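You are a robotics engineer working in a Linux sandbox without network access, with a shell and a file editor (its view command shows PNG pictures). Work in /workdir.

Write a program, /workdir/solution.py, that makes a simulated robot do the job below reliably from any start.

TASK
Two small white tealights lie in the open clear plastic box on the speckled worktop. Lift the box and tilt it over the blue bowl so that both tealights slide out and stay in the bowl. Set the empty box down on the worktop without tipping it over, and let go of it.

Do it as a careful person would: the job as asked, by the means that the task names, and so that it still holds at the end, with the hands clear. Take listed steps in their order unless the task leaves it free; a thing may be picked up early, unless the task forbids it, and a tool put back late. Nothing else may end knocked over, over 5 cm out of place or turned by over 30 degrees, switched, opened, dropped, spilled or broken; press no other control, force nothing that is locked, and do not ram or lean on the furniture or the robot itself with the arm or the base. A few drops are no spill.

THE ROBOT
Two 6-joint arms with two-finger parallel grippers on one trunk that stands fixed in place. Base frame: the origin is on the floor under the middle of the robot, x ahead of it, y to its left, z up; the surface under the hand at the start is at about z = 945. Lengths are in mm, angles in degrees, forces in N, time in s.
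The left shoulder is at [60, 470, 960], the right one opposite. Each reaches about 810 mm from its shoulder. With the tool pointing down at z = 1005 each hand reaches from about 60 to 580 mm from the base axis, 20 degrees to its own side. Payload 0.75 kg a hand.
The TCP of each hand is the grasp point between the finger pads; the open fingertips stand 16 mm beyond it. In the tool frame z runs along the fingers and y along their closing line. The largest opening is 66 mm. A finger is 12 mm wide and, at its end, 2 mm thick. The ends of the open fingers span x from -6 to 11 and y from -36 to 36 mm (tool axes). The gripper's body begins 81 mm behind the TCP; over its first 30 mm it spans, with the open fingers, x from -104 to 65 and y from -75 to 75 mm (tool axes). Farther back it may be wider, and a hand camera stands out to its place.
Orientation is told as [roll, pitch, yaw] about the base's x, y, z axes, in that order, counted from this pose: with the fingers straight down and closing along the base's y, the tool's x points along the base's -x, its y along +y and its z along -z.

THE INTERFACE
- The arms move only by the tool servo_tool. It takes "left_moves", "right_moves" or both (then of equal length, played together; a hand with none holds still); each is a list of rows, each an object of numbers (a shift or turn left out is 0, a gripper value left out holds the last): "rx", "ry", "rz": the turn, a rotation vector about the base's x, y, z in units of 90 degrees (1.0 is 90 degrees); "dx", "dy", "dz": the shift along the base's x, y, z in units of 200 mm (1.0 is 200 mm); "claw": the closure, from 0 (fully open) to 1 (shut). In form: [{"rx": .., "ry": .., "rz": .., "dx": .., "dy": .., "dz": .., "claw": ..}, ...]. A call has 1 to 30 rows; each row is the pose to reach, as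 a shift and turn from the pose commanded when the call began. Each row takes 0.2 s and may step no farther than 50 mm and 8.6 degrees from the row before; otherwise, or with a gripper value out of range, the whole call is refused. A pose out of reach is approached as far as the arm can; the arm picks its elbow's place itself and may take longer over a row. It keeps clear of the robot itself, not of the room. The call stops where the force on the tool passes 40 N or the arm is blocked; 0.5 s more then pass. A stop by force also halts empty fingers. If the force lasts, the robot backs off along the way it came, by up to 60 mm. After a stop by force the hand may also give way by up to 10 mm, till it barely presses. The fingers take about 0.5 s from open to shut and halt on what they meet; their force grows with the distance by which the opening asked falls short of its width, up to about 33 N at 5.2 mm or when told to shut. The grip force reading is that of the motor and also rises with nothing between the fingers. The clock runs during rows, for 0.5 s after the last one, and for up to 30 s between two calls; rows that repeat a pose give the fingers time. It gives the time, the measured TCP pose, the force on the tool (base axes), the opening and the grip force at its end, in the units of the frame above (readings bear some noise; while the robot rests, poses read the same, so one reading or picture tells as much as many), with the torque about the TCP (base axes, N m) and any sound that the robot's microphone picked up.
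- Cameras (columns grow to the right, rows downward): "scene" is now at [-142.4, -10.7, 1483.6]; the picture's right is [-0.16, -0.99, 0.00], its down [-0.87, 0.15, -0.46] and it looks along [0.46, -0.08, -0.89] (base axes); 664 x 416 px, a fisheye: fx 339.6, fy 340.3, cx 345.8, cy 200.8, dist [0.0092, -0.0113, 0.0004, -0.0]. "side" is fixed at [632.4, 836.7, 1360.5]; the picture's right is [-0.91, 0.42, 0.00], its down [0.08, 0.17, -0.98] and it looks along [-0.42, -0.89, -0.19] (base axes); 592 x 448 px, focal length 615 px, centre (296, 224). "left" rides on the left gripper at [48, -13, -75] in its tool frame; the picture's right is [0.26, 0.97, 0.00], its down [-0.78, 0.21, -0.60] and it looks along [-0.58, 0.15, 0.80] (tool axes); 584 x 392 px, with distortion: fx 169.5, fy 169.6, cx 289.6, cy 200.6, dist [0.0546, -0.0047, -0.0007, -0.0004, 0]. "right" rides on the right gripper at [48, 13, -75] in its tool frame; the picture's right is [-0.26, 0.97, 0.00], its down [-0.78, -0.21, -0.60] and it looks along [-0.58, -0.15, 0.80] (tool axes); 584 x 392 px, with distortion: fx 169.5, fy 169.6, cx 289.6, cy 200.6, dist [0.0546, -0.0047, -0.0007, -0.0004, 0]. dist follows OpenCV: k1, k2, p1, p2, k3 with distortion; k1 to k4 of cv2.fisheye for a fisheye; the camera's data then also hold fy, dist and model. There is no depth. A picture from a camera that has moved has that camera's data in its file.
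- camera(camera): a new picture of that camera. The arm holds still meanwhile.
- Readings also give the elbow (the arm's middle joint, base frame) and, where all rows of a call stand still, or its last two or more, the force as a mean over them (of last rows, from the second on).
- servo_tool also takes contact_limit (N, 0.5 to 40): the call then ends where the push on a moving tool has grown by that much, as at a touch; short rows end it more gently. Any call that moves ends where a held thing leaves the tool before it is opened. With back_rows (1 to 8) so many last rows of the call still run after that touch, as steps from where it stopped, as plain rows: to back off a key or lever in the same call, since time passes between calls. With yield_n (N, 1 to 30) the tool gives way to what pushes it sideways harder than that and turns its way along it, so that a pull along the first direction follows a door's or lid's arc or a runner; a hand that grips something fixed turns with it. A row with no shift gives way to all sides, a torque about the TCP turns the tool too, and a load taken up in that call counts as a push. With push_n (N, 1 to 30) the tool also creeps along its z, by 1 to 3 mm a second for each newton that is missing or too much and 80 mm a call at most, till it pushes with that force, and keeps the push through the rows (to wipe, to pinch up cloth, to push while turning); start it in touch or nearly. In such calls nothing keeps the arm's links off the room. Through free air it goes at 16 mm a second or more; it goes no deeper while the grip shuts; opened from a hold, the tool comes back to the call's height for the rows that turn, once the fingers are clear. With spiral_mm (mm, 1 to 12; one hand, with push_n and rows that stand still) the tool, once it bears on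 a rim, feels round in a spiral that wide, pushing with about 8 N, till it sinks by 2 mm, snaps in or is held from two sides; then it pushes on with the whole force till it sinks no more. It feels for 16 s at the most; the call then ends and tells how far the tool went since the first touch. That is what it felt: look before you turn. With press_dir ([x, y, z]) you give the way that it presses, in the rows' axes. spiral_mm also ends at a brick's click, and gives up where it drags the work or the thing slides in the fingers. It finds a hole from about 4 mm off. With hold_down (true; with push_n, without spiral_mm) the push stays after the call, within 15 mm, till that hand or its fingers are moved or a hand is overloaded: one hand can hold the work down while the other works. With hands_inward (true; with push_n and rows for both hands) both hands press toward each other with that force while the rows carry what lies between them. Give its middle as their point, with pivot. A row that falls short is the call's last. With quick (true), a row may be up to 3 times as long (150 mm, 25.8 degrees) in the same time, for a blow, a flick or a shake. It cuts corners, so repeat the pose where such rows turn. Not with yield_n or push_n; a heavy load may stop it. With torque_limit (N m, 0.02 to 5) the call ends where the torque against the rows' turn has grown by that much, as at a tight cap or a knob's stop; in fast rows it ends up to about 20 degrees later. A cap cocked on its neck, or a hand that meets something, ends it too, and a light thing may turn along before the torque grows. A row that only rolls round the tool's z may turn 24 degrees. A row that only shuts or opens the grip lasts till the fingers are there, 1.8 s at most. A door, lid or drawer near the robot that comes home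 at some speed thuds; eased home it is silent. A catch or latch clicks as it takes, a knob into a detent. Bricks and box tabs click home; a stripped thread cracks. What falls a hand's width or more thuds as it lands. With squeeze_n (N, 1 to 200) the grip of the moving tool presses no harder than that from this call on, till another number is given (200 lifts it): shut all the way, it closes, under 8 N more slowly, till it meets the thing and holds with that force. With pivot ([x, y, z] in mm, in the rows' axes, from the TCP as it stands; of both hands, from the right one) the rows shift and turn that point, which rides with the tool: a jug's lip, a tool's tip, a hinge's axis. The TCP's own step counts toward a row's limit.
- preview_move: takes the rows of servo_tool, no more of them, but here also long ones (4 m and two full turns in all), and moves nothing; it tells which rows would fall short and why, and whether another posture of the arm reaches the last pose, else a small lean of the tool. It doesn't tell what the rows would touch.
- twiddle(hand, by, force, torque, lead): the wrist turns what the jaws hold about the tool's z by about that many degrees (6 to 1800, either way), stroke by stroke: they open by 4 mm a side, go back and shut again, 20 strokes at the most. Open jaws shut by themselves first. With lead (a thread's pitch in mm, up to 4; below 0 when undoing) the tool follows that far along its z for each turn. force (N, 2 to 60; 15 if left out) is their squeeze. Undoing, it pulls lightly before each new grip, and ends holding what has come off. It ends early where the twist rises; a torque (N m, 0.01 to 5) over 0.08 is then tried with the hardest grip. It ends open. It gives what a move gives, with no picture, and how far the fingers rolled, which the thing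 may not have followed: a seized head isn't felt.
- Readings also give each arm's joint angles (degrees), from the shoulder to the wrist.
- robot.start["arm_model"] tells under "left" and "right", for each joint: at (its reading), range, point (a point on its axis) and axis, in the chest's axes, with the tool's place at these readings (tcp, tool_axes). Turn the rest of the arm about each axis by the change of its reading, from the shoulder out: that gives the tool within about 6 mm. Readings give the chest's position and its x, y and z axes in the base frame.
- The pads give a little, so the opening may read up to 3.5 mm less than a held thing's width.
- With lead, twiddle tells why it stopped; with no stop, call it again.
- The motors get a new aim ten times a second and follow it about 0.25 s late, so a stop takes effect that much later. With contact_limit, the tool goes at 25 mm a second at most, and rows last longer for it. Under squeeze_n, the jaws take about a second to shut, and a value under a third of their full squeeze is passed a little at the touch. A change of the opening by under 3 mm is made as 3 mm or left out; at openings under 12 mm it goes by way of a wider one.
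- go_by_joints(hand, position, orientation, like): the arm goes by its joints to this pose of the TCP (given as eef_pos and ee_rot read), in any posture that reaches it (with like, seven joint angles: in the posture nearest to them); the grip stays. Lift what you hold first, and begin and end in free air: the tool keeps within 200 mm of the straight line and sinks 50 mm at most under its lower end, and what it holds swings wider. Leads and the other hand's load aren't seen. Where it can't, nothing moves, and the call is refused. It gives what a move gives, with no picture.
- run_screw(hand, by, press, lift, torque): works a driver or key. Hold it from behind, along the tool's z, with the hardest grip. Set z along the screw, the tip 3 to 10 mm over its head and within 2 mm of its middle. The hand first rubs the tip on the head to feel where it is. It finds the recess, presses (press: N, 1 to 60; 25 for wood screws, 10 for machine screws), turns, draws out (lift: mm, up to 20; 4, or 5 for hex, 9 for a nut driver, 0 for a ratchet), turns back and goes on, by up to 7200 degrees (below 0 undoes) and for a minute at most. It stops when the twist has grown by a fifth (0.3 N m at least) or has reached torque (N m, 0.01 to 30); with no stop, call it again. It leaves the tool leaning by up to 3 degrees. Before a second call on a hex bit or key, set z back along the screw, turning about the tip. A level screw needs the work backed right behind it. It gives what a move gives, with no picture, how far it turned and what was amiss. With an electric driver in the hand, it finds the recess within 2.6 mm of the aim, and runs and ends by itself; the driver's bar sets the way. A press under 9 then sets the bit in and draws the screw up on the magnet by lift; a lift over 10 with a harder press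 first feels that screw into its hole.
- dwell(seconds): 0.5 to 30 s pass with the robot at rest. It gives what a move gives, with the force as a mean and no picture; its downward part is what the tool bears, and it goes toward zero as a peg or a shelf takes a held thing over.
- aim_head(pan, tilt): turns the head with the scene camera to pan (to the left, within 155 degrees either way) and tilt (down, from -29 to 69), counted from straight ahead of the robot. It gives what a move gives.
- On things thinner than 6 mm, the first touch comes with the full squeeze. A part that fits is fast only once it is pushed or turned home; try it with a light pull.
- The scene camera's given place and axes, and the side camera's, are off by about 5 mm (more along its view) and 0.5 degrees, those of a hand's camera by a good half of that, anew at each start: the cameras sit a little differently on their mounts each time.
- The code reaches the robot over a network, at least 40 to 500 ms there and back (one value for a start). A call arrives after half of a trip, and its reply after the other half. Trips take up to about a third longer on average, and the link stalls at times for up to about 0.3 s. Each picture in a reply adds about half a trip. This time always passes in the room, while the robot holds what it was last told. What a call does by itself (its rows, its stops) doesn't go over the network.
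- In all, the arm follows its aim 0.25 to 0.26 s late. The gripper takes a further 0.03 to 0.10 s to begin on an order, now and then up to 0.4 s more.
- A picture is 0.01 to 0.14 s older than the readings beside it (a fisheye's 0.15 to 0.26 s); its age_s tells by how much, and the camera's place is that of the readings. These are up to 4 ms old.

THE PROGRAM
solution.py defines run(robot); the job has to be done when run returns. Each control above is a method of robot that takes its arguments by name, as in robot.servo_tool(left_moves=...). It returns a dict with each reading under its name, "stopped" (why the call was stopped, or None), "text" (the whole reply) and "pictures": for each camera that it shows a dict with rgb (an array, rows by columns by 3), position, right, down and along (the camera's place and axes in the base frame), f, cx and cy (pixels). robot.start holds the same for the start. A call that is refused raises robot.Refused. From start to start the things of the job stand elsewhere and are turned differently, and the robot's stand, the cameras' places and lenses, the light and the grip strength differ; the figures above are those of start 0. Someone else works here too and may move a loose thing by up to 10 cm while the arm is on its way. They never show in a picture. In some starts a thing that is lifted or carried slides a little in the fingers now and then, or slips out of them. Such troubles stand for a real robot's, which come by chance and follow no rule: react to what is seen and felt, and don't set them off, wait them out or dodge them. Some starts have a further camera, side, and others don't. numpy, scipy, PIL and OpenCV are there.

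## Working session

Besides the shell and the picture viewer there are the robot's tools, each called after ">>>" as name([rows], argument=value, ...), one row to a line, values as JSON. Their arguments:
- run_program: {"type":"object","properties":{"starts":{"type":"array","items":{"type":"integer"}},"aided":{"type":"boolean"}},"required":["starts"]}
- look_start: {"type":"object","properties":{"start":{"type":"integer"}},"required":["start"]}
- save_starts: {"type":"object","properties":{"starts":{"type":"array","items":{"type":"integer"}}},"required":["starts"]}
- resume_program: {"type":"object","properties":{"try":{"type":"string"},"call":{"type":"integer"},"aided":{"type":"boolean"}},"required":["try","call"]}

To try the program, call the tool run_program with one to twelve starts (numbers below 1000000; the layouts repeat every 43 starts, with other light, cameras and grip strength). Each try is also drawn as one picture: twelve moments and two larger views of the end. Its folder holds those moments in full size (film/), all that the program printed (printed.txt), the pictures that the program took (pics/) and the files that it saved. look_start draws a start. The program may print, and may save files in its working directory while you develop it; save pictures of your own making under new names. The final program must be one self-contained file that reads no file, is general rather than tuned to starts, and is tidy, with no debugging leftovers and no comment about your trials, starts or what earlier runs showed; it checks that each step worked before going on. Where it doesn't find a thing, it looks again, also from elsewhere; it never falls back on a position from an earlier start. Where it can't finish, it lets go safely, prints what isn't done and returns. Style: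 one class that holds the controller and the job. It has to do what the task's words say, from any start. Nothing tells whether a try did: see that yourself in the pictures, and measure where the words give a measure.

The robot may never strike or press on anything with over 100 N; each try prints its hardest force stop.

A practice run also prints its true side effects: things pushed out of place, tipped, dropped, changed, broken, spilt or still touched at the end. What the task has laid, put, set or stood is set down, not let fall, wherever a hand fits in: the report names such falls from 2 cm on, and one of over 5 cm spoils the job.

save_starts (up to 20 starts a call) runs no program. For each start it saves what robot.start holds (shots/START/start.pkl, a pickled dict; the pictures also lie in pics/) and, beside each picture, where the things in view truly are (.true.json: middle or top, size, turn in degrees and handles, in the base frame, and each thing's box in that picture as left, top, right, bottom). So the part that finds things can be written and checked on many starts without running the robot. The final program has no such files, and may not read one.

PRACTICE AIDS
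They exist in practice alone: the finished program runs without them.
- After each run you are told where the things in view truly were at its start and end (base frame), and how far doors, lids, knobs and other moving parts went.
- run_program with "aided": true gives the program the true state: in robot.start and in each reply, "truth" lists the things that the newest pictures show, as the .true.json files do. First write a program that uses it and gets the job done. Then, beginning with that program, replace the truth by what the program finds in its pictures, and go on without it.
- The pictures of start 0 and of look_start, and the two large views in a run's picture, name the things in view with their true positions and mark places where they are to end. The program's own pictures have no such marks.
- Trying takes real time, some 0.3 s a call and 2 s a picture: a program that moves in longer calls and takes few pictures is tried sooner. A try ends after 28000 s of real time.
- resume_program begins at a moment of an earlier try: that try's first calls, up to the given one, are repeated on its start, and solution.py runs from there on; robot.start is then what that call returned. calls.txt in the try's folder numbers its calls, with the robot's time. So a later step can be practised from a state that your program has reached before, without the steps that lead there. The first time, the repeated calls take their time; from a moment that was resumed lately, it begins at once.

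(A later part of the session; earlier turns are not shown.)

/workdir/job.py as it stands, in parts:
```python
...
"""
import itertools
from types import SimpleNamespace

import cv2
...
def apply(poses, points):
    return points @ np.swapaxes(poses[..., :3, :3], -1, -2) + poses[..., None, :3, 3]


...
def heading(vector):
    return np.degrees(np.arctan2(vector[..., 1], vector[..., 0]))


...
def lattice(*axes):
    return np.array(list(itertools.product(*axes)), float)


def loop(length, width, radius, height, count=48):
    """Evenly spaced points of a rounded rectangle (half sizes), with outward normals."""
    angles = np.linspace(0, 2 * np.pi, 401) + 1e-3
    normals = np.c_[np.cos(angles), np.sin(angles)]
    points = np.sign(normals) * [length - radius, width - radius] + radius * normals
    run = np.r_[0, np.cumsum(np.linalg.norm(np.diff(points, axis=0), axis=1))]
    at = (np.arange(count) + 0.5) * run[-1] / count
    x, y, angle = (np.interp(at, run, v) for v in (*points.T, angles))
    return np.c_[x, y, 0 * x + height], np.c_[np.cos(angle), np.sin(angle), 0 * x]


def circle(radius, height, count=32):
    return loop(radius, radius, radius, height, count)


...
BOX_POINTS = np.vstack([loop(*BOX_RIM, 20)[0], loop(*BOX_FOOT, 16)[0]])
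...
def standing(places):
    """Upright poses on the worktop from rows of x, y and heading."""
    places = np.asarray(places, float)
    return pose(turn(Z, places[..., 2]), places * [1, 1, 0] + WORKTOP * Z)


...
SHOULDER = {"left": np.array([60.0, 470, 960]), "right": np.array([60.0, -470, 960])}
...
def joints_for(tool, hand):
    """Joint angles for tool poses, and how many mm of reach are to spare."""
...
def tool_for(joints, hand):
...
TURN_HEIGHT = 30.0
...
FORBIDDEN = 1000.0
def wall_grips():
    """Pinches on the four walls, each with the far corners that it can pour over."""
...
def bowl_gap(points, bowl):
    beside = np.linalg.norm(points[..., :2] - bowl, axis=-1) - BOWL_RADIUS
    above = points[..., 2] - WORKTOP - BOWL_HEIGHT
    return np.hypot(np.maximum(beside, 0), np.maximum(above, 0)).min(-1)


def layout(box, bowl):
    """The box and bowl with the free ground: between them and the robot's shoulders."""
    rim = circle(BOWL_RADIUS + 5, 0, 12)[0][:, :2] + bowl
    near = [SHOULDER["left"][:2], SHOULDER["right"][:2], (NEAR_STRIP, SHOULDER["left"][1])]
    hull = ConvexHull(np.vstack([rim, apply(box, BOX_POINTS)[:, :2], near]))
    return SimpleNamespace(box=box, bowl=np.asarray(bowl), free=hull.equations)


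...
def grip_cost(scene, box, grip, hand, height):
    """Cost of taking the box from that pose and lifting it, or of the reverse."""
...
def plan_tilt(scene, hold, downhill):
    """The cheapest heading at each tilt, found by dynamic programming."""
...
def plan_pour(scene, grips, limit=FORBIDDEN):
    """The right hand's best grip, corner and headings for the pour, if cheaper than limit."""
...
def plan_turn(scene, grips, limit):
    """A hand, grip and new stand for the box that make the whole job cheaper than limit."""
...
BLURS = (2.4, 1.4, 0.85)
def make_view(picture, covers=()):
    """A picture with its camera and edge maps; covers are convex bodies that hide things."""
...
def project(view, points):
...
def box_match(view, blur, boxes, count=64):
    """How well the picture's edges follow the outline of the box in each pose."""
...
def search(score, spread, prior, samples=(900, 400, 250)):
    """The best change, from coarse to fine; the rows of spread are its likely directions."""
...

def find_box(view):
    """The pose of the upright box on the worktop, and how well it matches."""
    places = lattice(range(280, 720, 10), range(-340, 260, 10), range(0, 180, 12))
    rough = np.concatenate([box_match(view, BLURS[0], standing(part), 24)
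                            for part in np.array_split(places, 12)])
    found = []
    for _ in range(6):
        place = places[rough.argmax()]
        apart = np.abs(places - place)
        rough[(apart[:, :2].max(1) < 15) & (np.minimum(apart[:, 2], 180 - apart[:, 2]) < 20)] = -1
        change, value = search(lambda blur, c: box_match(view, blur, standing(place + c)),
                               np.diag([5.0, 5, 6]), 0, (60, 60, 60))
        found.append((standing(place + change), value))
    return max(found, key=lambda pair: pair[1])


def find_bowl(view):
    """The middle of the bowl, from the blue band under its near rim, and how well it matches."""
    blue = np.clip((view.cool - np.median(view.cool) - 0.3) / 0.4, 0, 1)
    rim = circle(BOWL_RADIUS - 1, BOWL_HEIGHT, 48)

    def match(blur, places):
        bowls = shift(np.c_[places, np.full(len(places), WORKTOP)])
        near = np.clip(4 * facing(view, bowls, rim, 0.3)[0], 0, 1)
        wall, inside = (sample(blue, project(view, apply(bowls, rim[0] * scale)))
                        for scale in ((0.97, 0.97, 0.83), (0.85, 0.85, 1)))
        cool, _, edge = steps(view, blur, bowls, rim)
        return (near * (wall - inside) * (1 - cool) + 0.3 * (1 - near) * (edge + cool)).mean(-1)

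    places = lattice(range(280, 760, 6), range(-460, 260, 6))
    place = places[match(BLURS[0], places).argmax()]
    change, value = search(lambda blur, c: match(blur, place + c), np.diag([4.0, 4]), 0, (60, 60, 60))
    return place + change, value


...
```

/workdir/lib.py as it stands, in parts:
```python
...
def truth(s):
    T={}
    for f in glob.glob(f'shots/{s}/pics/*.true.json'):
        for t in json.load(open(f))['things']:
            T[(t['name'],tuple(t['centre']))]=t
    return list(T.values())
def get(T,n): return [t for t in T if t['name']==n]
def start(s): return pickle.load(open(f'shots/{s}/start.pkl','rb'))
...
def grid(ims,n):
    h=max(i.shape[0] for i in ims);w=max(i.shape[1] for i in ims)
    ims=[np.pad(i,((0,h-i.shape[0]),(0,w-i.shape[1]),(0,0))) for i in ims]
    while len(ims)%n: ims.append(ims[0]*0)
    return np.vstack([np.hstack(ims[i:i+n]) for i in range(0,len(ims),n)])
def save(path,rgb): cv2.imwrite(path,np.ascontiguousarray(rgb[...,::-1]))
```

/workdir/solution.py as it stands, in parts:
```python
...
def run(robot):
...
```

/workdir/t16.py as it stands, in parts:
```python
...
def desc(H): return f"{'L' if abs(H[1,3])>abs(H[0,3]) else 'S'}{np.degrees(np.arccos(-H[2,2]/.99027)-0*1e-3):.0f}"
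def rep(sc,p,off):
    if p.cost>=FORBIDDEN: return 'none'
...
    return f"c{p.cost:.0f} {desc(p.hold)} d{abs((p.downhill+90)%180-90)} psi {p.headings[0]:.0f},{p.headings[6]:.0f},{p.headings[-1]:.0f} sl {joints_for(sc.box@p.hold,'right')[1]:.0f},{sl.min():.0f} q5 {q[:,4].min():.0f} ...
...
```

```bash
cd /workdir; ls; cat lib.py; cat t18.py; cat t16.py
```

```text
__pycache__
cal.pkl
crops.py
expl.py
fits.pkl
hand.pkl
job.py
kin.py
lib.py
mont.py
pics
plan.py
plan2.py
runs
shots
solution.py
start0
summ.py
t1.py
t10.py
t11.py
t12.py
t13.py
t14.py
t15.py
t16.py
t17.py
t18.py
t2.py
t3.py
t4.py
t5.py
t6.py
t7.py
t8.py
t9.py
v
vis.py
vis2.py
import json,glob,pickle,os
import numpy as np, cv2
from scipy.spatial.transform import Rotation as Rot
def truth(s):
    T={}
    for f in glob.glob(f'shots/{s}/pics/*.true.json'):
        for t in json.load(open(f))['things']:
            T[(t['name'],tuple(t['centre']))]=t
    return list(T.values())
def get(T,n): return [t for t in T if t['name']==n]
def start(s): return pickle.load(open(f'shots/{s}/start.pkl','rb'))
def camR(p):
    M=np.array([p['right'],p['down'],p['along']],float)
    u,_,vt=np.linalg.svd(M); return u@vt
def proj_c(p,C):
    fx=p['f'];fy=p.get('fy',fx);d=p.get('dist')
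    if p.get('model')=='fisheye':
        r=np.hypot(C[...,0],C[...,1])+1e-9; th=np.arctan2(r,C[...,2]); t2=th*th
        s=th*(1+t2*(d[0]+t2*(d[1]+t2*(d[2]+t2*d[3]))))/r
        x=C[...,0]*s;y=C[...,1]*s
    else:
        z=np.maximum(C[...,2],1e-3);x=C[...,0]/z;y=C[...,1]/z
        if d is not None:
            r2=np.minimum(x*x+y*y,7); k=1+r2*(d[0]+r2*(d[1]+r2*d[4]))
            x,y=x*k+2*d[2]*x*y+d[3]*(r2+2*x*x),y*k+d[2]*(r2+2*y*y)+2*d[3]*x*y
    return np.stack([fx*x+p['cx'],fy*y+p['cy']],-1)
def proj(p,P):
    return proj_c(p,(np.asarray(P,float)-np.asarray(p['position']))@camR(p).T)
def ray(p,uv):
    uv=np.asarray(uv,float).reshape(-1,1,2);K=np.array([[p['f'],0,p['cx']],[0,p.get('fy',p['f']),p['cy']],[0,0,1]])
    if p.get('model')=='fisheye': n=cv2.fisheye.undistortPoints(uv,K,np.array(p['dist'],float))
    else: n=cv2.undistortPointsIter(uv,K,np.array(p.get('dist',[0]*5),float),None,None,(3,50,1e-9))
    n=n.reshape(-1,2);d=np.c_[n,np.ones(len(n))]@camR(p)
    return d/np.linalg.norm(d,axis=1,keepdims=True)
def onplane(p,uv,z):
    d=ray(p,uv);o=np.asarray(p['position']);return o+d*((z-o[2])/d[:,2:3])
def topview(p,z,x0,x1,y0,y1,res=1.0):
    X,Y=np.meshgrid(np.arange(x1,x0,-res),np.arange(y1,y0,-res),indexing='ij')
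    uv=proj(p,np.stack([X,Y,X*0+z],-1)).astype(np.float32)
    return cv2.remap(p['rgb'],uv[...,0],uv[...,1],cv2.INTER_CUBIC)
def grid(ims,n):
    h=max(i.shape[0] for i in ims);w=max(i.shape[1] for i in ims)
    ims=[np.pad(i,((0,h-i.shape[0]),(0,w-i.shape[1]),(0,0))) for i in ims]
    while len(ims)%n: ims.append(ims[0]*0)
    return np.vstack([np.hstack(ims[i:i+n]) for i in range(0,len(ims),n)])
def save(path,rgb): cv2.imwrite(path,np.ascontiguousarray(rgb[...,::-1]))
from job import *
from lib import truth,get,start
import time
E=[];t=time.time()
for s in range(0,60):
    v=make_view(start(s)['pictures']['scene']);T=truth(s);b=get(T,'food box')[0];w=get(T,'cereal bowl')[0]
    B,sb=find_box(v);W,sw=find_bowl(v)
    E.append([*(B[:2,3]-b['centre'][:2]),(heading(B[:,0])-b['yaw']+90)%180-90,sb,*(W-w['centre'][:2]),sw])
E=np.array(E);np.set_printoptions(precision=2,suppress=True,linewidth=150)
print(E.mean(0),E.std(0),E.min(0),E.max(0),sep='\n');D=E[:,4:6]-E[:,:2];print('rel',D.mean(0),D.std(0),abs(D).max(0),(time.time()-t)/60)
from job import *
from lib import truth,get
from t4 import offset
def true_gap(P,off):
    P=P-[off[0],off[1],0];g=[]
    for x,y,r,h in((603,-10,35,1000),(628,-100,37,1068),(704,60,39,1200),(722,-40,33,1200),(735,-135,40,1200),(750,-215,30,1120),(595,-420,100,1290),(662,-25,28,1001)):
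        g.append(np.hypot(np.maximum(np.hypot(P[...,0]-x,P[...,1]-y)-r,0),np.maximum(P[...,2]-h,0)).min())
    for lo,hi in [((440,-545,900),(760,-295,1032)),((448,-435,1070),(560,-405,1218))]+[((492+k*25,-545,900),(760,-295,1095+k*17)) for k in range(10)]:
        g.append(np.linalg.norm(np.maximum(np.maximum(np.array(lo)-P,P-hi),0),axis=-1).min())
    return min(g)
import time,sys
G=wall_grips();print(len(G),[len(g.downhills) for g in G[:18]])
q=np.array([30,10,70,40,60,-50.]);print(joints_for(tool_for(q,'right'),'right'))
HP=np.vstack(HAND_PARTS+finger_parts(4));HO=np.vstack(HAND_PARTS+finger_parts(40))
def desc(H): return f"{'L' if abs(H[1,3])>abs(H[0,3]) else 'S'}{np.degrees(np.arccos(-H[2,2]/.99027)-0*1e-3):.0f}"
def rep(sc,p,off):
    if p.cost>=FORBIDDEN: return 'none'
    Ts=pour_poses(sc.bowl,p.hold,p.downhill,TILTS,p.headings);Ts=np.concatenate([carry(lifted(sc.box,p.hold,'right',CARRY_HEIGHT),Ts[0]),Ts]);T=Ts@p.hold;q,sl=joints_for(T,'right')
    return f"c{p.cost:.0f} {desc(p.hold)} d{abs((p.downhill+90)%180-90)} psi {p.headings[0]:.0f},{p.headings[6]:.0f},{p.headings[-1]:.0f} sl {joints_for(sc.box@p.hold,'right')[1]:.0f},{sl.min():.0f} q5 {q[:,4].min():.0f}-{q[:,4].max():.0f} bowl {bowl_gap(apply(sc.box@p.hold,HO),sc.bowl):.0f},{bowl_gap(apply(T,HP),sc.bowl).min():.0f} true {true_gap(apply(sc.box@p.hold,HO),off):.0f},{true_gap(apply(T,HP),off):.0f},{true_gap(apply(Ts,BOX_POINTS),off):.0f}"
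for s in range(43):
    T=truth(s);b=get(T,'food box')[0];w=get(T,'cereal bowl')[0];off=offset(s);t=time.time()
    sc=layout(standing([*b['centre'][:2],b['yaw']]),w['centre'][:2]);p=plan_pour(sc,G);print(s,rep(sc,p,off))
    if p.cost>60:
        r=plan_turn(sc,G)
        if r.cost<FORBIDDEN:
            s2=layout(r.stand,sc.bowl);print(f'    turn c{r.cost:.0f}',desc(r.hold),(r.stand-sc.box)[:2,3],f'{difference(sc.box,r.stand)[1][2]:.0f} true {true_gap(apply(np.array([sc.box,r.stand])@r.hold,HO),off):.0f},{true_gap(apply(carry(sc.box,r.stand),BOX_POINTS),off):.0f} ->',rep(s2,plan_pour(s2,G),off),f'{time.time()-t:.0f}s')
        else: print('    no turn')
```

```bash
cd /workdir && cat solution.py; cat t13.py; ls runs runs/007_start3 runs/007_start3/* | head -80
```

```text
import sys; sys.path.insert(0,'/workdir')
from expl import *
from plan2 import *
def run(robot):
    x=X(robot);x.quiet=True
    robot.aim_head(pan=-8,tilt=42)
    r=x.snap('scene')
    def look(r):
        b=thing(r,'food box')[0];w=thing(r,'cereal bowl')[0]
        return pose(Rz(b['yaw']),[*b['centre'][:2],945]),w['centre']
    def rep(tag,cams):
        for c in cams:
            r=x.snap(c);x.log[-1].update(T=x.T(),H=H,tag=tag,op=x.last['right_opening'],q=x.last['right_joint angles'])
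        return r
    B,bowl=look(r)
    x.go(pose(DOWN,[280,-350,1180]),fix=0)
    for it in range(3):
        W,(c,cg,g,L,end,psi,C)=plan(B,bowl);H=g['H']
        x.go(look_pose(B,radial(B,-1),-1),claw=0)
        r=rep('radial',('right','scene'));B2,bowl2=look(r)
        if np.abs(B2-B).max()<3 and np.abs(np.array(bowl)-bowl2).max()<3: break
        print('MOVED',B[:2,3],B2[:2,3],bowl,bowl2);B,bowl=B2,bowl2
    x.go(look_pose(B,(B@H)[:3,:3],-1));rep('aligned',('right','scene'))
    x.go(raised(B,H,-1,70)@H);rep('pre',('right',))
    x.go(shift([0,0,40])@B@H,claw=.2);x.go(B@H,fix=2);rep('at',('scene',))
    x.grip(1);rep('shut',('right','scene'))
    x.go(shift([0,0,25])@B@H);x.go(L@H);rep('up',('right','scene'))
    for T in C[1:]: x.go(T@H,fix=0)
    rep('over',('right','scene'))
    Ts=pour_pose(W.bowl,end,TH,psi)
    for th,T in zip(TH,Ts):
        x.go(T@H,fix=0,deg=4)
        if th in(60,135): rep(f'th{th}',('right','scene'))
    for T in Ts[::-1][1:]: x.go(T@H,fix=0)
    for T in C[::-1]: x.go(T@H,fix=0)
    rep('back',('right','scene'))
    x.go(shift([0,0,25])@B@H);x.go(B@H,fix=2)
    x.grip(0.25);x.go(shift([0,0,40])@B@H,fix=0);x.go(look_pose(B,radial(B,-1),-1),claw=0);rep('end',('right','scene'))
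    x.dump()
from lib import *
from vis2 import *
import sys,time
def circle(c,r,n=32):
    a=np.arange(n)*2*np.pi/n;N=np.c_[np.cos(a),np.sin(a),0*a];return np.array(c)+r*N,N
sig=lambda x:1/(1+np.exp(-np.clip(x,-30,30)))
class Fit:
    def __init__(s,p,B,T,D):
        s.p=p;s.B=B;s.tcp=T[:3,3];s.V={k:View(p,k) for k in(2.5,1.4,.8)};s.x=np.zeros(6);s.weights(D)
    def curves(s,D):
        return [loop(D['a'],D['b'],D['r'],D['z'],80),loop(D['a0'],D['b0'],D['r0'],D['z0'],64),circle([30,0,D['zt']],D['rt']),circle([-30,0,D['zt']],D['rt']),loop(D['a'],D['b'],D['r'],D['zf'],80),loop(D['a']-D['fw'],D['b']-D['fw'],D['r']-D['fw'],D['zi'],80)]
    def weights(s,D):
        T=wiggle(s.B,s.x[None],s.tcp);s.w=[]
        for i,(P,N) in enumerate(s.curves(D)):
            c,b,f,up,L=s.V[.8].edges(T,P,N);uv=project(s.p,apply(T,P))
            ok=(uv[...,1]>6)&(uv[...,0]>4)&(uv[...,0]<580)&((uv[...,1]<150)|((abs(uv[...,0]-300)<55)&(uv[...,1]<220)))
            front=sig((f-.17*up)/.04)
            s.w.append(ok*np.sqrt(L/6)*[1-front,front,1,1,front,front][i]/80)
    def parts(s,X,D,k):
        T=wiggle(s.B,X,s.tcp);o=[]
        for i,((P,N),w) in enumerate(zip(s.curves(D),s.w)):
            c,b,*_=s.V[k].edges(T,P,N)
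            o.append(((c+.5*b+.5*abs(b) if i<2 else .7*abs(b)+.3*abs(c) if i<4 else (.5*c+.25*b)*(1 if i==4 else -1))*w).sum(-1))
        return np.array(o)
    def f(s,X,D,k): return s.parts(X,D,k).sum(0)-.005*((X/SD)**2).sum(1)
SD=np.array([7,7,7,3,3,3.])
if __name__=='__main__':
  data=pickle.load(open('hand.pkl','rb'))
  D=dict(a=81,b=45,r=25,z=59,a0=70,b0=35,r0=18,z0=2,zt=20,rt=19,zf=55,fw=6,zi=60)
  F=[Fit(p,B,T,D) for d,tag,p,B,T,H in data];rng=np.random.default_rng(0)
  for it in range(4):
    for f in F:
        if it<2:
            x=np.zeros(6)
            for k,n,r,m in((2.5,800,4,1),(1.4,400,4,.45),(.8,200,5,.2)): x,v=cem(lambda X:f.f(X,D,k),x,SD*m,n,r,rng)
            if v>f.f(f.x[None],D,.8)[0]: f.x=x
        f.weights(D);f.x,f.v=cem(lambda X:f.f(X,D,.8),f.x,SD*.15,150,5,rng)
    for key in list(D)*2:
        if key in('a','b'): continue
        ds=np.arange(-3,3.1,.5)*(2 if key[0]=='r' and key!='rt' else 1)
        sc=[sum(f.f(f.x[None],{**D,key:D[key]+d},.8)[0] for f in F) for d in ds];D[key]+=float(ds[np.argmax(sc)])
    print(D,np.mean([f.v for f in F]),np.mean([f.parts(f.x[None],D,.8)[:,0] for f in F],0).round(2))
  ims=[]
  for f,(d,tag,p,B,T,H) in zip(F,data):
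    G=wiggle(B,f.x[None],f.tcp)[0];print(d,tag[:3],np.round(f.x).astype(int),f'{f.v:.2f}',end='\n' if tag=='pre' else ' | ')
    if tag!='aligned' and d in(3,5,9,14,18,26):
        im=cv2.resize(p['rgb'],None,fx=2,fy=2,interpolation=cv2.INTER_CUBIC)
        for P,N in f.curves(D)[:4]:
            for u in project(p,apply(G,P)):
                if abs(u).max()<2000: cv2.circle(im,tuple(np.round(u*2+.5).astype(int).tolist()),1,(0,200,0),-1)
        ims.append(im[:400,250:890])
  save('v/m1.png',grid(ims,3));pickle.dump((D,[f.x for f in F]),open('cal.pkl','wb'))
runs/007_start3/calls.txt
runs/007_start3/film.png
runs/007_start3/log.pkl
runs/007_start3/printed.txt
runs/007_start3/solution.py
runs/007_start3/tr.pkl

runs:
004_start6
005_start0
006_start1
006_start16
007_start11
007_start14
007_start18
007_start26
007_start3
007_start5
007_start7
007_start9

runs/007_start3:
calls.txt
film
film.png
log.pkl
pics
printed.txt
solution.py
tr.pkl

runs/007_start3/film:
00_0s.png
01_8s.png
02_13s.png
03_22s.png
04_30s.png
05_38s.png
06_46s.png
07_55s.png
08_67s.png
09_77s.png
10_89s.png
11_91s.png

runs/007_start3/pics:
000_left.json
000_left.png
000_right.json
000_right.png
000_scene.json
000_scene.png
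000_side.json
000_side.png
002_scene.json
002_scene.png
007_right.json
007_right.png
008_scene.json
008_scene.png
011_right.json
011_right.png
012_scene.json
012_scene.png
015_right.json
015_right.png
022_scene.json
022_scene.png
024_right.json
024_right.png
025_scene.json
025_scene.png
030_right.json
030_right.png
031_scene.json
031_scene.png
039_right.json
039_right.png
040_scene.json
040_scene.png
```

View /workdir/start0/pics/000_scene.png

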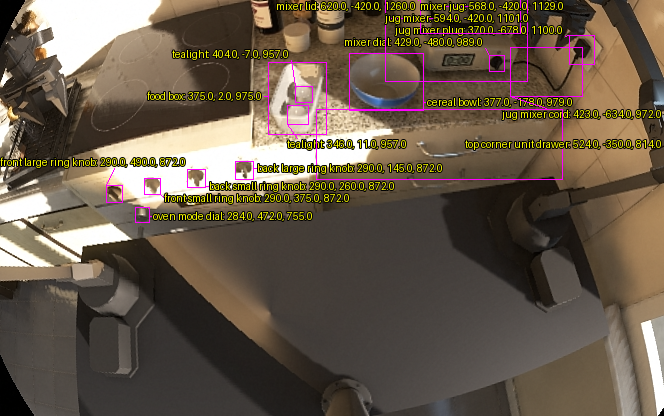

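```bash
cd /workdir && python - <<'E'
import re
s=open('job.py').read()
s=s.replace("import itertools\nfrom types","import itertools\nfrom functools import lru_cache\nfrom types")
s=s.replace("def loop(length","@lru_cache(maxsize=None)\ndef loop(length")
open('job.py','w').write(s)
E
cat > t18.py <<'E'
from job import *
from lib import truth,get,start
import time,sys
E=[];t=time.time()
for s in range(int(sys.argv[1]),60,2):
    v=make_view(start(s)['pictures']['scene']);T=truth(s);b=get(T,'food box')[0];w=get(T,'cereal bowl')[0]
    B,sb=find_box(v);W,sw=find_bowl(v)
    E.append([*(B[:2,3]-b['centre'][:2]),(heading(B[:,0])-b['yaw']+90)%180-90,sb,*(W-w['centre'][:2]),sw])
    if sb<1.7: print(s,np.round(E[-1],2),b['centre'],b['yaw'])
print((time.time()-t)/30)
E
export OMP_NUM_THREADS=1 OPENBLAS_NUM_THREADS=1; (python t18.py 0 & python t18.py 1; wait); cat expl.py; cat runs/007_start3/calls.txt | head -30
```

```text
14 [ 9.11  9.02  0.71  1.62 10.19 10.38  0.82] [397.0, 14.0, 975.0] -2.0
4.108291403452555
51 [  -1.14 -210.75    5.09    1.16   17.7   -11.04    0.84] [533.0, 37.0, 975.0] 49.0
57 [10.18 -4.39 -0.28  1.64 10.88 -5.29  0.86] [397.0, 14.0, 975.0] -2.0
4.236736170450846
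import numpy as np,pickle
from kin import *
class X:
    def __init__(s,robot):
        s.r=robot;s.last=robot.start;s.log=[robot.start];s.h='right';s.cmd=pose(DOWN,[300,-470,1160]);s.tr=[];s.quiet=False
    def T(s): return read_pose(s.last,s.h)
    def note(s,r,tag=''):
        s.last=r;h=s.h
        if not s.quiet: print(tag,'t',r['time_s'],r[h+'_eef_pos'],r[h+'_ee_rot'],'F',r[h+'_force'],'op',r[h+'_opening'],r[h+'_finger_force'],'q',r[h+'_joint angles'],r['stopped'],list(r['pictures']))
    def path(s,Ts,claw=None,tag='',**kw):
        A=s.T()
        for i in range(0,len(Ts),30):
            rows=[]
            for T in Ts[i:i+30]:
                rv=Rot.from_matrix(T[:3,:3]@A[:3,:3].T).as_rotvec()/(np.pi/2);d=(T[:3,3]-A[:3,3])/200
                row=dict(zip(('rx','ry','rz','dx','dy','dz'),map(float,[*rv,*d])))
                if claw is not None: row['claw']=claw
                rows.append(row)
            s.cmd=pose(T[:3,:3]@A[:3,:3].T@s.cmd[:3,:3],s.cmd[:3,3]+T[:3,3]-A[:3,3]);A=T
            s.note(s.r.servo_tool(**{s.h+'_moves':rows},**kw),tag)
            s.tr.append((tag,s.cmd,T,{k:v for k,v in s.last.items() if k not in('pictures','text')}))
            if s.last['stopped']: print(s.last['text']);break
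    def go(s,B,claw=None,fix=1,mm=25,deg=6,tag='',**kw):
        s.path(interp(s.T(),B,mm,deg),claw,tag,**kw)
        for _ in range(fix): s.path(interp(s.T(),B,mm,deg),claw,tag+' fix',**kw)
    def grip(s,claw,**kw): s.note(s.r.servo_tool(**{s.h+'_moves':[{'claw':claw}]*3},**kw),'grip')
    def snap(s,*cams):
        for c in cams:
            r=s.r.camera(camera=c);s.log.append(r);s.last=r if s.h+'_eef_pos' in r else s.last
        return r
    def dump(s): pickle.dump([dict(x) for x in s.log],open('log.pkl','wb'));pickle.dump(s.tr,open('tr.pkl','wb'))
def thing(r,n): 
    T=r['truth']; T=T['things'] if isinstance(T,dict) else T
    return [t for t in T if t['name']==n]
1 1.5 s aim_head
2 1.8 s camera
3 3.6 s servo_tool
4 7.7 s servo_tool
5 8.7 s servo_tool
6 8.9 s camera
7 9.3 s camera
8 11.3 s servo_tool
9 12.3 s servo_tool
10 12.6 s camera
11 13.0 s camera
12 14.8 s servo_tool
13 15.7 s servo_tool
14 16.0 s camera
15 17.4 s servo_tool
16 18.5 s servo_tool
17 19.7 s servo_tool
18 20.9 s servo_tool
19 22.0 s servo_tool
20 22.3 s camera
21 24.0 s servo_tool
22 24.3 s camera
23 24.7 s camera
24 25.8 s servo_tool
25 26.8 s servo_tool
26 28.3 s servo_tool
27 29.3 s servo_tool
28 29.5 s camera
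29 29.9 s camera
30 31.2 s servo_tool
```

```bash
cd /workdir && cat > t19.py <<'E'
from job import *
from lib import *
import cProfile,pstats
ims=[]
for s in (51,8):
    p=start(s)['pictures']['scene'];v=make_view(p);print(s,p['position'],p['along'])
    T=truth(s);b=get(T,'food box')[0]
    B=standing([*b['centre'][:2],b['yaw']]);u=project(v,B[:3,3]).astype(int);print(u)
    ims.append(cv2.resize(p['rgb'][:200,130:530],None,fx=2,fy=2))
save('v/m1.png',grid(ims,1))
cProfile.run('find_box(v);find_bowl(v)','/tmp/prof');pstats.Stats('/tmp/prof').sort_stats('tottime').print_stats(10)
E
OMP_NUM_THREADS=1 python t19.py | cut -c1-150
```

```text
51 [-130.3  -35.  1507.3] [ 0.6493 -0.2965 -0.7004]
[209 200]
8 [-125.2  -44.3 1528.4] [ 0.7546 -0.4086 -0.5134]
[190 291]
Sat Dec 26 09:39:27 2026    /tmp/prof

         140617 function calls (140615 primitive calls) in 4.859 seconds

   Ordered by: internal time
   List reduced from 193 to 10 due to restriction <10>

   ncalls  tottime  percall  cumtime  percall filename:lineno(function)
      628    1.786    0.003    3.867    0.006 /workdir/job.py:434(steps)
      660    0.789    0.001    0.893    0.001 /workdir/job.py:415(project)
     2876    0.494    0.000    0.494    0.000 {method 'reduce' of 'numpy.ufunc' objects}
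      660    0.198    0.000    0.204    0.000 /workdir/job.py:40(apply)
      660    0.159    0.000    0.159    0.000 {remap}
      322    0.146    0.000    0.449    0.001 /workdir/job.py:447(facing)
      950    0.106    0.000    0.415    0.000 /workdir/job.py:73(unit)
```

View /workdir/v/m1.png

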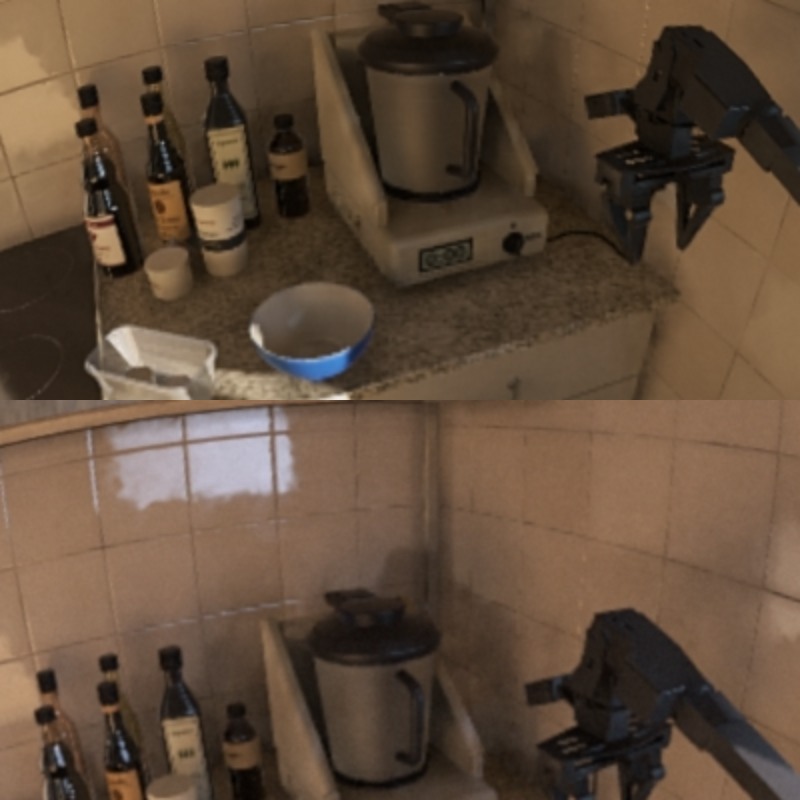

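```bash
cd /workdir && python - <<'E'
s=open('job.py').read()
a=s.index("def find_box(view):");b=s.index("def find_bowl(view):")
s=s[:a]+'''def find_box(view, bowl, around=(500, -40), reach=(220, 300)):
    """The pose of the upright box on the worktop beside the bowl, and how well it matches."""
    x, y = (np.arange(middle - half, middle + half + 1, 10) for middle, half in zip(around, reach))
    places = lattice(x, y, range(0, 180, 12))
    places = places[bowl_gap(apply(standing(places), BOX_POINTS), bowl) > 0]
    rough = np.concatenate([box_match(view, BLURS[0], standing(part), 24)
                            for part in np.array_split(places, 24)])
    found = []
    for _ in range(8):
        place = places[rough.argmax()]
        apart = np.abs(places - place)
        rough[(apart[:, :2].max(1) < 15) & (np.minimum(apart[:, 2], 180 - apart[:, 2]) < 20)] = -1
        change, value = search(lambda blur, c: box_match(view, blur, standing(place + c)),
                               np.diag([5.0, 5, 6]), 0, (60, 60, 60))
        found.append((standing(place + change), value))
    return max(found, key=lambda pair: pair[1])


'''+s[b:]
open('job.py','w').write(s)
E
cat > t19.py <<'E'
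from job import *
from lib import *
ims=[]
for s in (51,14):
    p=start(s)['pictures']['scene'];v=make_view(p)
    T=truth(s);b=get(T,'food box')[0];W,sw=find_bowl(v)
    place=np.array([*b['centre'][:2],b['yaw']])
    ch,val=search(lambda blur, c: box_match(v, blur, standing(place + c)),np.diag([10.0, 10, 6]), 0, (200, 60, 60));print(ch,val,box_match(v,2.4,standing(place+ch)[None],24))
    B,sb=find_box(v,W);print(B[:2,3],sb,place)
    B=standing(place+ch);u=project(v,B[:3,3]).astype(int)
    im=cv2.resize(p['rgb'],None,fx=4,fy=4,interpolation=cv2.INTER_CUBIC)
    for q in project(v,apply(B,BOX_POINTS)): cv2.circle(im,tuple((q*4+1.5).astype(int).tolist()),1,(255,0,0),-1)
    ims.append(im[max(u[1]*4-250,0):u[1]*4+150,u[0]*4-200:u[0]*4+200])
save('v/m1.png',grid(ims,2))
E
OMP_NUM_THREADS=1 python t19.py | cut -c1-150
```

```text
[18.74772341 -5.6630515   1.75296122] 1.6782390809438643 [1.22550128]
[551.83167471  31.48048173] 1.6775670958824556 [533.  37.  49.]
[9.21600465 8.92409656 0.63568574] 1.6203732839589922 [1.32407303]
[406.10696246  23.02326736] 1.6204378394121706 [397.  14.  -2.]
```

View /workdir/v/m1.png

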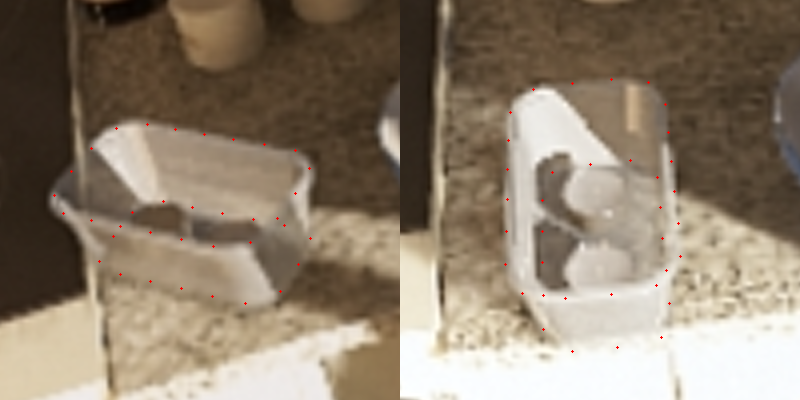

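```bash
cd /workdir && python - <<'E'
s=open('t16.py').read()
s=s.replace("    if p.cost>=FORBIDDEN: return 'none'\n","    if p.hold is None: return 'none'\n    p.headings=plan_tilt(sc,p.hold,p.downhill)[1]\n")
s=s.replace("for s in range(43):","for s in range(int(sys.argv[1]),43,2):")
s=s.replace("if p.cost>60:","if p.cost>40:").replace("plan_turn(sc,G)","plan_turn(sc,G,p.cost)").replace("if r.cost<FORBIDDEN:","if r.hold is not None:").replace("desc(r.hold),(r","r.hand,desc(r.hold),(r")
s=s.replace("print(s,rep(sc,p,off))","print(s,rep(sc,p,off),f'{time.time()-t:.0f}s')")
s=s.replace("G=wall_grips();print(len(G),[len(g.downhills) for g in G[:18]])","G=wall_grips()").replace("q=np.array([30,10,70,40,60,-50.]);print(joints_for(tool_for(q,'right'),'right'))\n","")
open('t16.py','w').write(s)
E
export OMP_NUM_THREADS=1 OPENBLAS_NUM_THREADS=1; (python t16.py 0 >/tmp/a0 2>&1 & python t16.py 1 >/tmp/a1 2>&1; wait); cat /tmp/a0 /tmp/a1
```

```text
0 c3 L38 d52 psi 50,110,120 sl 87,43 q5 59-109 bowl 35,32 true 187,103,55 0s
2 none 0s
    turn c19 left L38 [-40.   0.] 25 true 111,36 -> c4 L38 d52 psi 40,100,110 sl 27,32 q5 60-108 bowl 33,32 true 123,110,52 2s
4 c5 L38 d52 psi 30,110,110 sl 50,31 q5 68-102 bowl 95,32 true 175,59,24 0s
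6 c14 L38 d52 psi 40,130,130 sl 48,32 q5 57-93 bowl 22,32 true 142,71,40 1s
8 c90 L45 d52 psi -60,-100,-110 sl 29,32 q5 21-82 bowl 58,40 true 198,86,89 0s
    turn c32 right L45 [-40.   0.] -17 true 198,126 -> c10 L38 d52 psi 40,120,120 sl 44,32 q5 58-102 bowl 17,32 true 184,133,84 4s
10 c8 L45 d52 psi 30,110,110 sl 66,32 q5 59-94 bowl 107,38 true 155,50,17 0s
12 c25 L30 d25 psi 40,140,140 sl 12,32 q5 65-116 bowl 42,38 true 119,56,25 0s
14 c4 L38 d52 psi 40,110,120 sl 94,36 q5 65-108 bowl 30,32 true 211,122,71 1s
16 c4 L38 d52 psi 50,110,120 sl 39,32 q5 60-108 bowl 24,32 true 168,138,93 0s
18 c19 L30 d25 psi 50,130,150 sl 24,32 q5 64-116 bowl 23,38 true 158,134,80 1s
20 c4 L38 d52 psi 40,110,120 sl 32,32 q5 64-107 bowl 67,32 true 182,106,59 0s
22 c9 L38 d52 psi 40,120,120 sl 65,32 q5 63-102 bowl 21,32 true 124,75,44 1s
24 none 0s
    no turn
26 c22 L30 d25 psi 50,130,150 sl 55,32 q5 64-116 bowl 13,38 true 126,76,23 0s
28 c18 S20 d52 psi 60,130,150 sl 40,32 q5 80-118 bowl 28,27 true 189,117,58 1s
30 c4 L38 d52 psi 30,100,110 sl 116,44 q5 66-106 bowl 81,32 true 190,76,47 1s
32 c20 L30 d25 psi 40,140,140 sl 22,28 q5 69-116 bowl 64,38 true 189,80,23 0s
34 c14 L30 d25 psi 30,120,130 sl 44,32 q5 61-116 bowl 51,38 true 72,55,22 0s
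36 c13 L30 d25 psi 60,140,150 sl 45,32 q5 66-116 bowl 32,38 true 101,74,40 0s
38 c93 L45 d52 psi -40,-110,-120 sl 29,32 q5 22-78 bowl 84,40 true 178,11,39 0s
    turn c42 right L45 [-40. -20.] -20 true 178,106 -> c22 L45 d52 psi 40,140,130 sl 76,25 q5 52-88 bowl 44,38 true 169,66,22 7s
40 c12 L30 d52 psi 20,130,130 sl 23,32 q5 79-113 bowl 95,22 true 208,77,36 1s
42 c15 S20 d52 psi 80,140,160 sl 37,32 q5 82-115 bowl 23,27 true 150,141,78 0s
1 c18 L30 d52 psi 20,130,130 sl 11,32 q5 79-108 bowl 88,22 true 214,113,56 1s
3 c25 S20 d52 psi 80,140,160 sl 18,32 q5 79-116 bowl 23,27 true 155,154,109 0s
5 c13 L30 d25 psi 50,130,140 sl 48,32 q5 65-116 bowl 37,38 true 159,116,57 0s
7 c3 L38 d52 psi 40,110,120 sl 122,59 q5 62-104 bowl 56,32 true 186,106,67 1s
9 c9 L38 d52 psi 30,100,100 sl 96,32 q5 59-108 bowl 18,32 true 143,86,42 1s
11 c6 L38 d52 psi 40,100,110 sl 51,32 q5 50-108 bowl 24,32 true 88,64,33 1s
13 c31 S20 d25 psi -160,-200,-210 sl 16,22 q5 51-117 bowl 44,37 true 173,109,34 0s
15 c6 L38 d52 psi 20,120,120 sl 42,32 q5 78-102 bowl 86,32 true 184,66,33 0s
17 c10 L38 d52 psi 40,110,110 sl 16,32 q5 62-105 bowl 89,32 true 175,73,41 0s
19 c5 L38 d52 psi 40,110,110 sl 47,30 q5 62-104 bowl 85,32 true 188,70,38 0s
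21 none 0s
    turn c23 left S10 [0. 0.] 50 true 199,108 -> c9 L45 d52 psi 40,120,120 sl 73,32 q5 56-92 bowl 65,38 true 175,65,35 27s
23 c6 S20 d52 psi -60,-90,-90 sl 124,72 q5 76-108 bowl 47,28 true 208,51,65 1s
25 c4 L38 d52 psi 40,110,120 sl 39,32 q5 65-106 bowl 38,32 true 115,95,66 0s
27 none 0s
    no turn
29 c29 L30 d52 psi 20,120,120 sl 11,32 q5 79-109 bowl 54,22 true 123,73,41 1s
31 none 0s
    turn c80 left L30 [-40.   0.] -37 true 163,100 -> c46 L38 d25 psi 50,160,150 sl 20,32 q5 58-118 bowl 79,50 true 202,93,47 1s
33 c4 L38 d52 psi 40,100,110 sl 67,32 q5 55-110 bowl 36,32 true 122,89,35 1s
35 c5 L38 d52 psi 40,110,110 sl 103,32 q5 60-104 bowl 25,32 true 151,62,29 1s
37 c4 L38 d52 psi 40,110,110 sl 85,32 q5 63-105 bowl 39,32 true 169,82,52 1s
39 c21 S20 d52 psi 60,130,150 sl 36,32 q5 81-117 bowl 25,27 true 147,108,36 0s
41 c72 S28 d52 psi -40,-100,-100 sl 15,32 q5 65-119 bowl 35,34 true 73,92,68 0s
    turn c19 left S0 [-20.   0.] 53 true 183,83 -> c3 L38 d52 psi 40,110,120 sl 69,32 q5 63-105 bowl 32,32 true 162,105,49 17s
```

```bash
cd /workdir && cat > t17.py <<'E'
from job import *
from lib import truth,get
G=wall_grips()
def desc(H): return f"{'L' if abs(H[1,3])>abs(H[0,3]) else 'S'}{np.degrees(np.arccos(-H[2,2]/.99027)):.0f}"
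for s in (24,27,31,21,2):
    T=truth(s);b=get(T,'food box')[0];w=get(T,'cereal bowl')[0]
    sc=layout(standing([*b['centre'][:2],b['yaw']]),w['centre'][:2]);print(s,b['centre'],b['yaw'],w['centre'],heading(sc.box[:3,3]-SHOULDER['right']))
    takes=sorted([(grip_cost(sc, sc.box, g, h, TURN_HEIGHT), h, i) for h in SHOULDER for i,g in enumerate(G)])[:8]
    print([(int(c),h[0],desc(G[i].hold),int(joints_for(sc.box@G[i].hold,h)[1])) for c,h,i in takes])
    radial=heading(sc.box[:3,3]-SHOULDER['right'])
    for dx,dy in ((0,0),(-20,0),(-40,0),(-40,-20),(-60,0),(-80,0),(-60,-20)):
        o=[]
        for off in (-45,-30,-15,0,15):
            swing=(radial+off-b['yaw']+90)%180-90;st=standing([*(sc.box[:2,3]+(dx,dy)),b['yaw']+swing])
            o.append((int(swing),int(plan_pour(layout(st,sc.bowl),G).cost),int(min(grip_cost(sc,st,G[i],h,TURN_HEIGHT) for c,h,i in takes[:4]))))
        print('  ',dx,dy,o)
E
OMP_NUM_THREADS=1 python t17.py
```

```text
24 [573.0, 2.0, 975.0] -58.0 [560.0, -200.0, 979.0] 42.61647545271912
[(3, 'l', 'L45', 38), (6, 'l', 'L38', 16), (2050, 'l', 'S28', -8), (2052, 'l', 'L30', -11), (2072, 'l', 'S20', -15), (2118, 'l', 'S10', -24), (2125, 'l', 'S0', -33), (2138, 'l', 'L45', 0)]
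   0 0 [(55, 9, 2228), (70, 18, 2494), (85, 21, 2843), (-79, 83, 2419), (-64, 53, 2245)]
   -20 0 [(55, 7, 2173), (70, 11, 2407), (85, 13, 2735), (-79, 20, 2282), (-64, 45, 2144)]
   -40 0 [(55, 7, 2128), (70, 8, 2331), (85, 13, 2637), (-79, 13, 2172), (-64, 29, 2071)]
   -40 -20 [(55, 7, 2202), (70, 12, 2451), (85, 24, 2793), (-79, 30, 2188), (-64, 19, 2077)]
   -60 0 [(55, 7, 2092), (70, 8, 2270), (85, 12, 2546), (-79, 13, 2090), (-64, 15, 25)]
   -80 0 [(55, 7, 2063), (70, 8, 2217), (85, 8, 2461), (-79, 13, 2035), (-64, 13, 6)]
   -60 -20 [(55, 7, 2156), (70, 7, 2375), (85, 13, 2696), (-79, 17, 2104), (-64, 16, 2029)]
27 [578.0, 29.0, 975.0] -60.0 [493.0, -250.0, 979.0] 43.92970188508564
[(0, 'l', 'L38', 31), (3, 'l', 'L45', 52), (2020, 'l', 'L30', 4), (2020, 'l', 'S28', 8), (2044, 'l', 'S20', 0), (2089, 'l', 'S0', -22), (2096, 'l', 'S10', -11), (2136, 'l', 'S10', -33)]
   0 0 [(58, 1000, 2155), (73, 13, 2372), (88, 13, 2684), (-76, 1000, 2385), (-61, 68, 2210)]
   -20 0 [(58, 14, 2110), (73, 6, 2299), (88, 6, 2582), (-76, 12, 2256), (-61, 60, 2117)]
   -40 0 [(58, 6, 2074), (73, 5, 2236), (88, 6, 2492), (-76, 6, 2154), (-61, 28, 69)]
   -40 -20 [(58, 3, 2129), (73, 3, 2332), (88, 3, 2626), (-76, 6, 2153), (-61, 23, 2058)]
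   -60 0 [(58, 4, 2046), (73, 3, 2183), (88, 3, 2412), (-76, 5, 2079), (-61, 14, 13)]
   -80 0 [(58, 3, 2026), (73, 3, 2139), (88, 3, 2342), (-76, 3, 31), (-61, 8, 0)]
   -60 -20 [(58, 3, 2092), (73, 3, 2270), (88, 3, 2537), (-76, 3, 2076), (-61, 14, 18)]
31 [567.0, 37.0, 976.0] 97.0 [548.0, -176.0, 979.0] 45.0
[(0, 'l', 'L38', 38), (3, 'l', 'L45', 54), (4, 'l', 'L30', 18), (42, 'l', 'S28', 31), (78, 'l', 'S20', 12), (2048, 'r', 'L45', -6), (2075, 'r', 'L38', -18), (2077, 'l', 'L15', -19)]
   0 0 [(83, 1000, 2116), (-82, 1000, 2689), (-67, 1000, 2441), (-52, 1000, 2271), (-37, 100, 2127)]
   -20 0 [(83, 14, 2077), (-82, 13, 2501), (-67, 1000, 2299), (-52, 22, 2166), (-37, 94, 82)]
   -40 0 [(83, 8, 2048), (-82, 8, 2344), (-67, 15, 2185), (-52, 25, 2088), (-37, 45, 16)]
   -40 -20 [(83, 8, 2095), (-82, 13, 2393), (-67, 15, 2198), (-52, 18, 2083), (-37, 42, 29)]
   -60 0 [(83, 8, 2027), (-82, 8, 2220), (-67, 12, 2099), (-52, 14, 37), (-37, 14, 0)]
   -80 0 [(83, 8, 13), (-82, 8, 2128), (-67, 9, 2041), (-52, 12, 6), (-37, 13, 0)]
   -60 -20 [(83, 8, 2064), (-82, 8, 2263), (-67, 13, 2110), (-52, 14, 2031), (-37, 23, 7)]
21 [478.0, 19.0, 975.0] 134.0 [555.0, -181.0, 979.0] 49.475988436790125
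[(0, 'l', 'L30', 46), (0, 'l', 'L38', 75), (1, 'l', 'S0', 44), (1, 'l', 'S10', 45), (1, 'l', 'S0', 44), (1, 'l', 'S10', 43), (1, 'l', 'S20', 45), (1, 'l', 'S20', 42)]
   0 0 [(50, 8, 1), (65, 8, 2015), (80, 11, 2065), (-84, 14, 29), (-69, 12, 1)]
   -20 0 [(50, 8, 1), (65, 8, 5), (80, 8, 2040), (-84, 12, 7), (-69, 11, 0)]
   -40 0 [(50, 8, 1), (65, 8, 1), (80, 8, 2022), (-84, 9, 1), (-69, 10, 0)]
   -40 -20 [(50, 8, 1), (65, 8, 10), (80, 8, 2057), (-84, 12, 0), (-69, 12, 0)]
   -60 0 [(50, 8, 1), (65, 8, 1), (80, 8, 10), (-84, 8, 0), (-69, 9, 0)]
   -80 0 [(50, 8, 1), (65, 8, 1), (80, 8, 3), (-84, 8, 0), (-69, 9, 0)]
   -60 -20 [(50, 8, 1), (65, 8, 3), (80, 8, 2036), (-84, 8, 0), (-69, 11, 0)]
2 [558.0, 40.0, 975.0] -9.0 [457.0, -193.0, 979.0] 45.682060393172655
[(0, 'l', 'L38', 52), (1, 'l', 'L30', 28), (2, 'l', 'S20', 23), (3, 'l', 'L45', 71), (4, 'l', 'S28', 37), (2019, 'l', 'S10', 5), (2032, 'l', 'L45', 0), (2045, 'r', 'L45', -6)]
   0 0 [(9, 1000, 0), (24, 8, 0), (39, 8, 13), (54, 1000, 2092), (69, 61, 2211)]
   -20 0 [(9, 9, 0), (24, 5, 0), (39, 5, 4), (54, 14, 2056), (69, 34, 2156)]
   -40 0 [(9, 5, 0), (24, 3, 0), (39, 4, 0), (54, 8, 2030), (69, 25, 2111)]
   -40 -20 [(9, 4, 0), (24, 6, 0), (39, 3, 7), (54, 11, 2066), (69, 23, 2175)]
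   -60 0 [(9, 3, 0), (24, 3, 0), (39, 3, 0), (54, 5, 12), (69, 24, 2075)]
   -80 0 [(9, 3, 0), (24, 3, 0), (39, 3, 0), (54, 4, 2), (69, 17, 2049)]
   -60 -20 [(9, 3, 0), (24, 5, 0), (39, 5, 1), (54, 10, 2039), (69, 15, 2130)]
```

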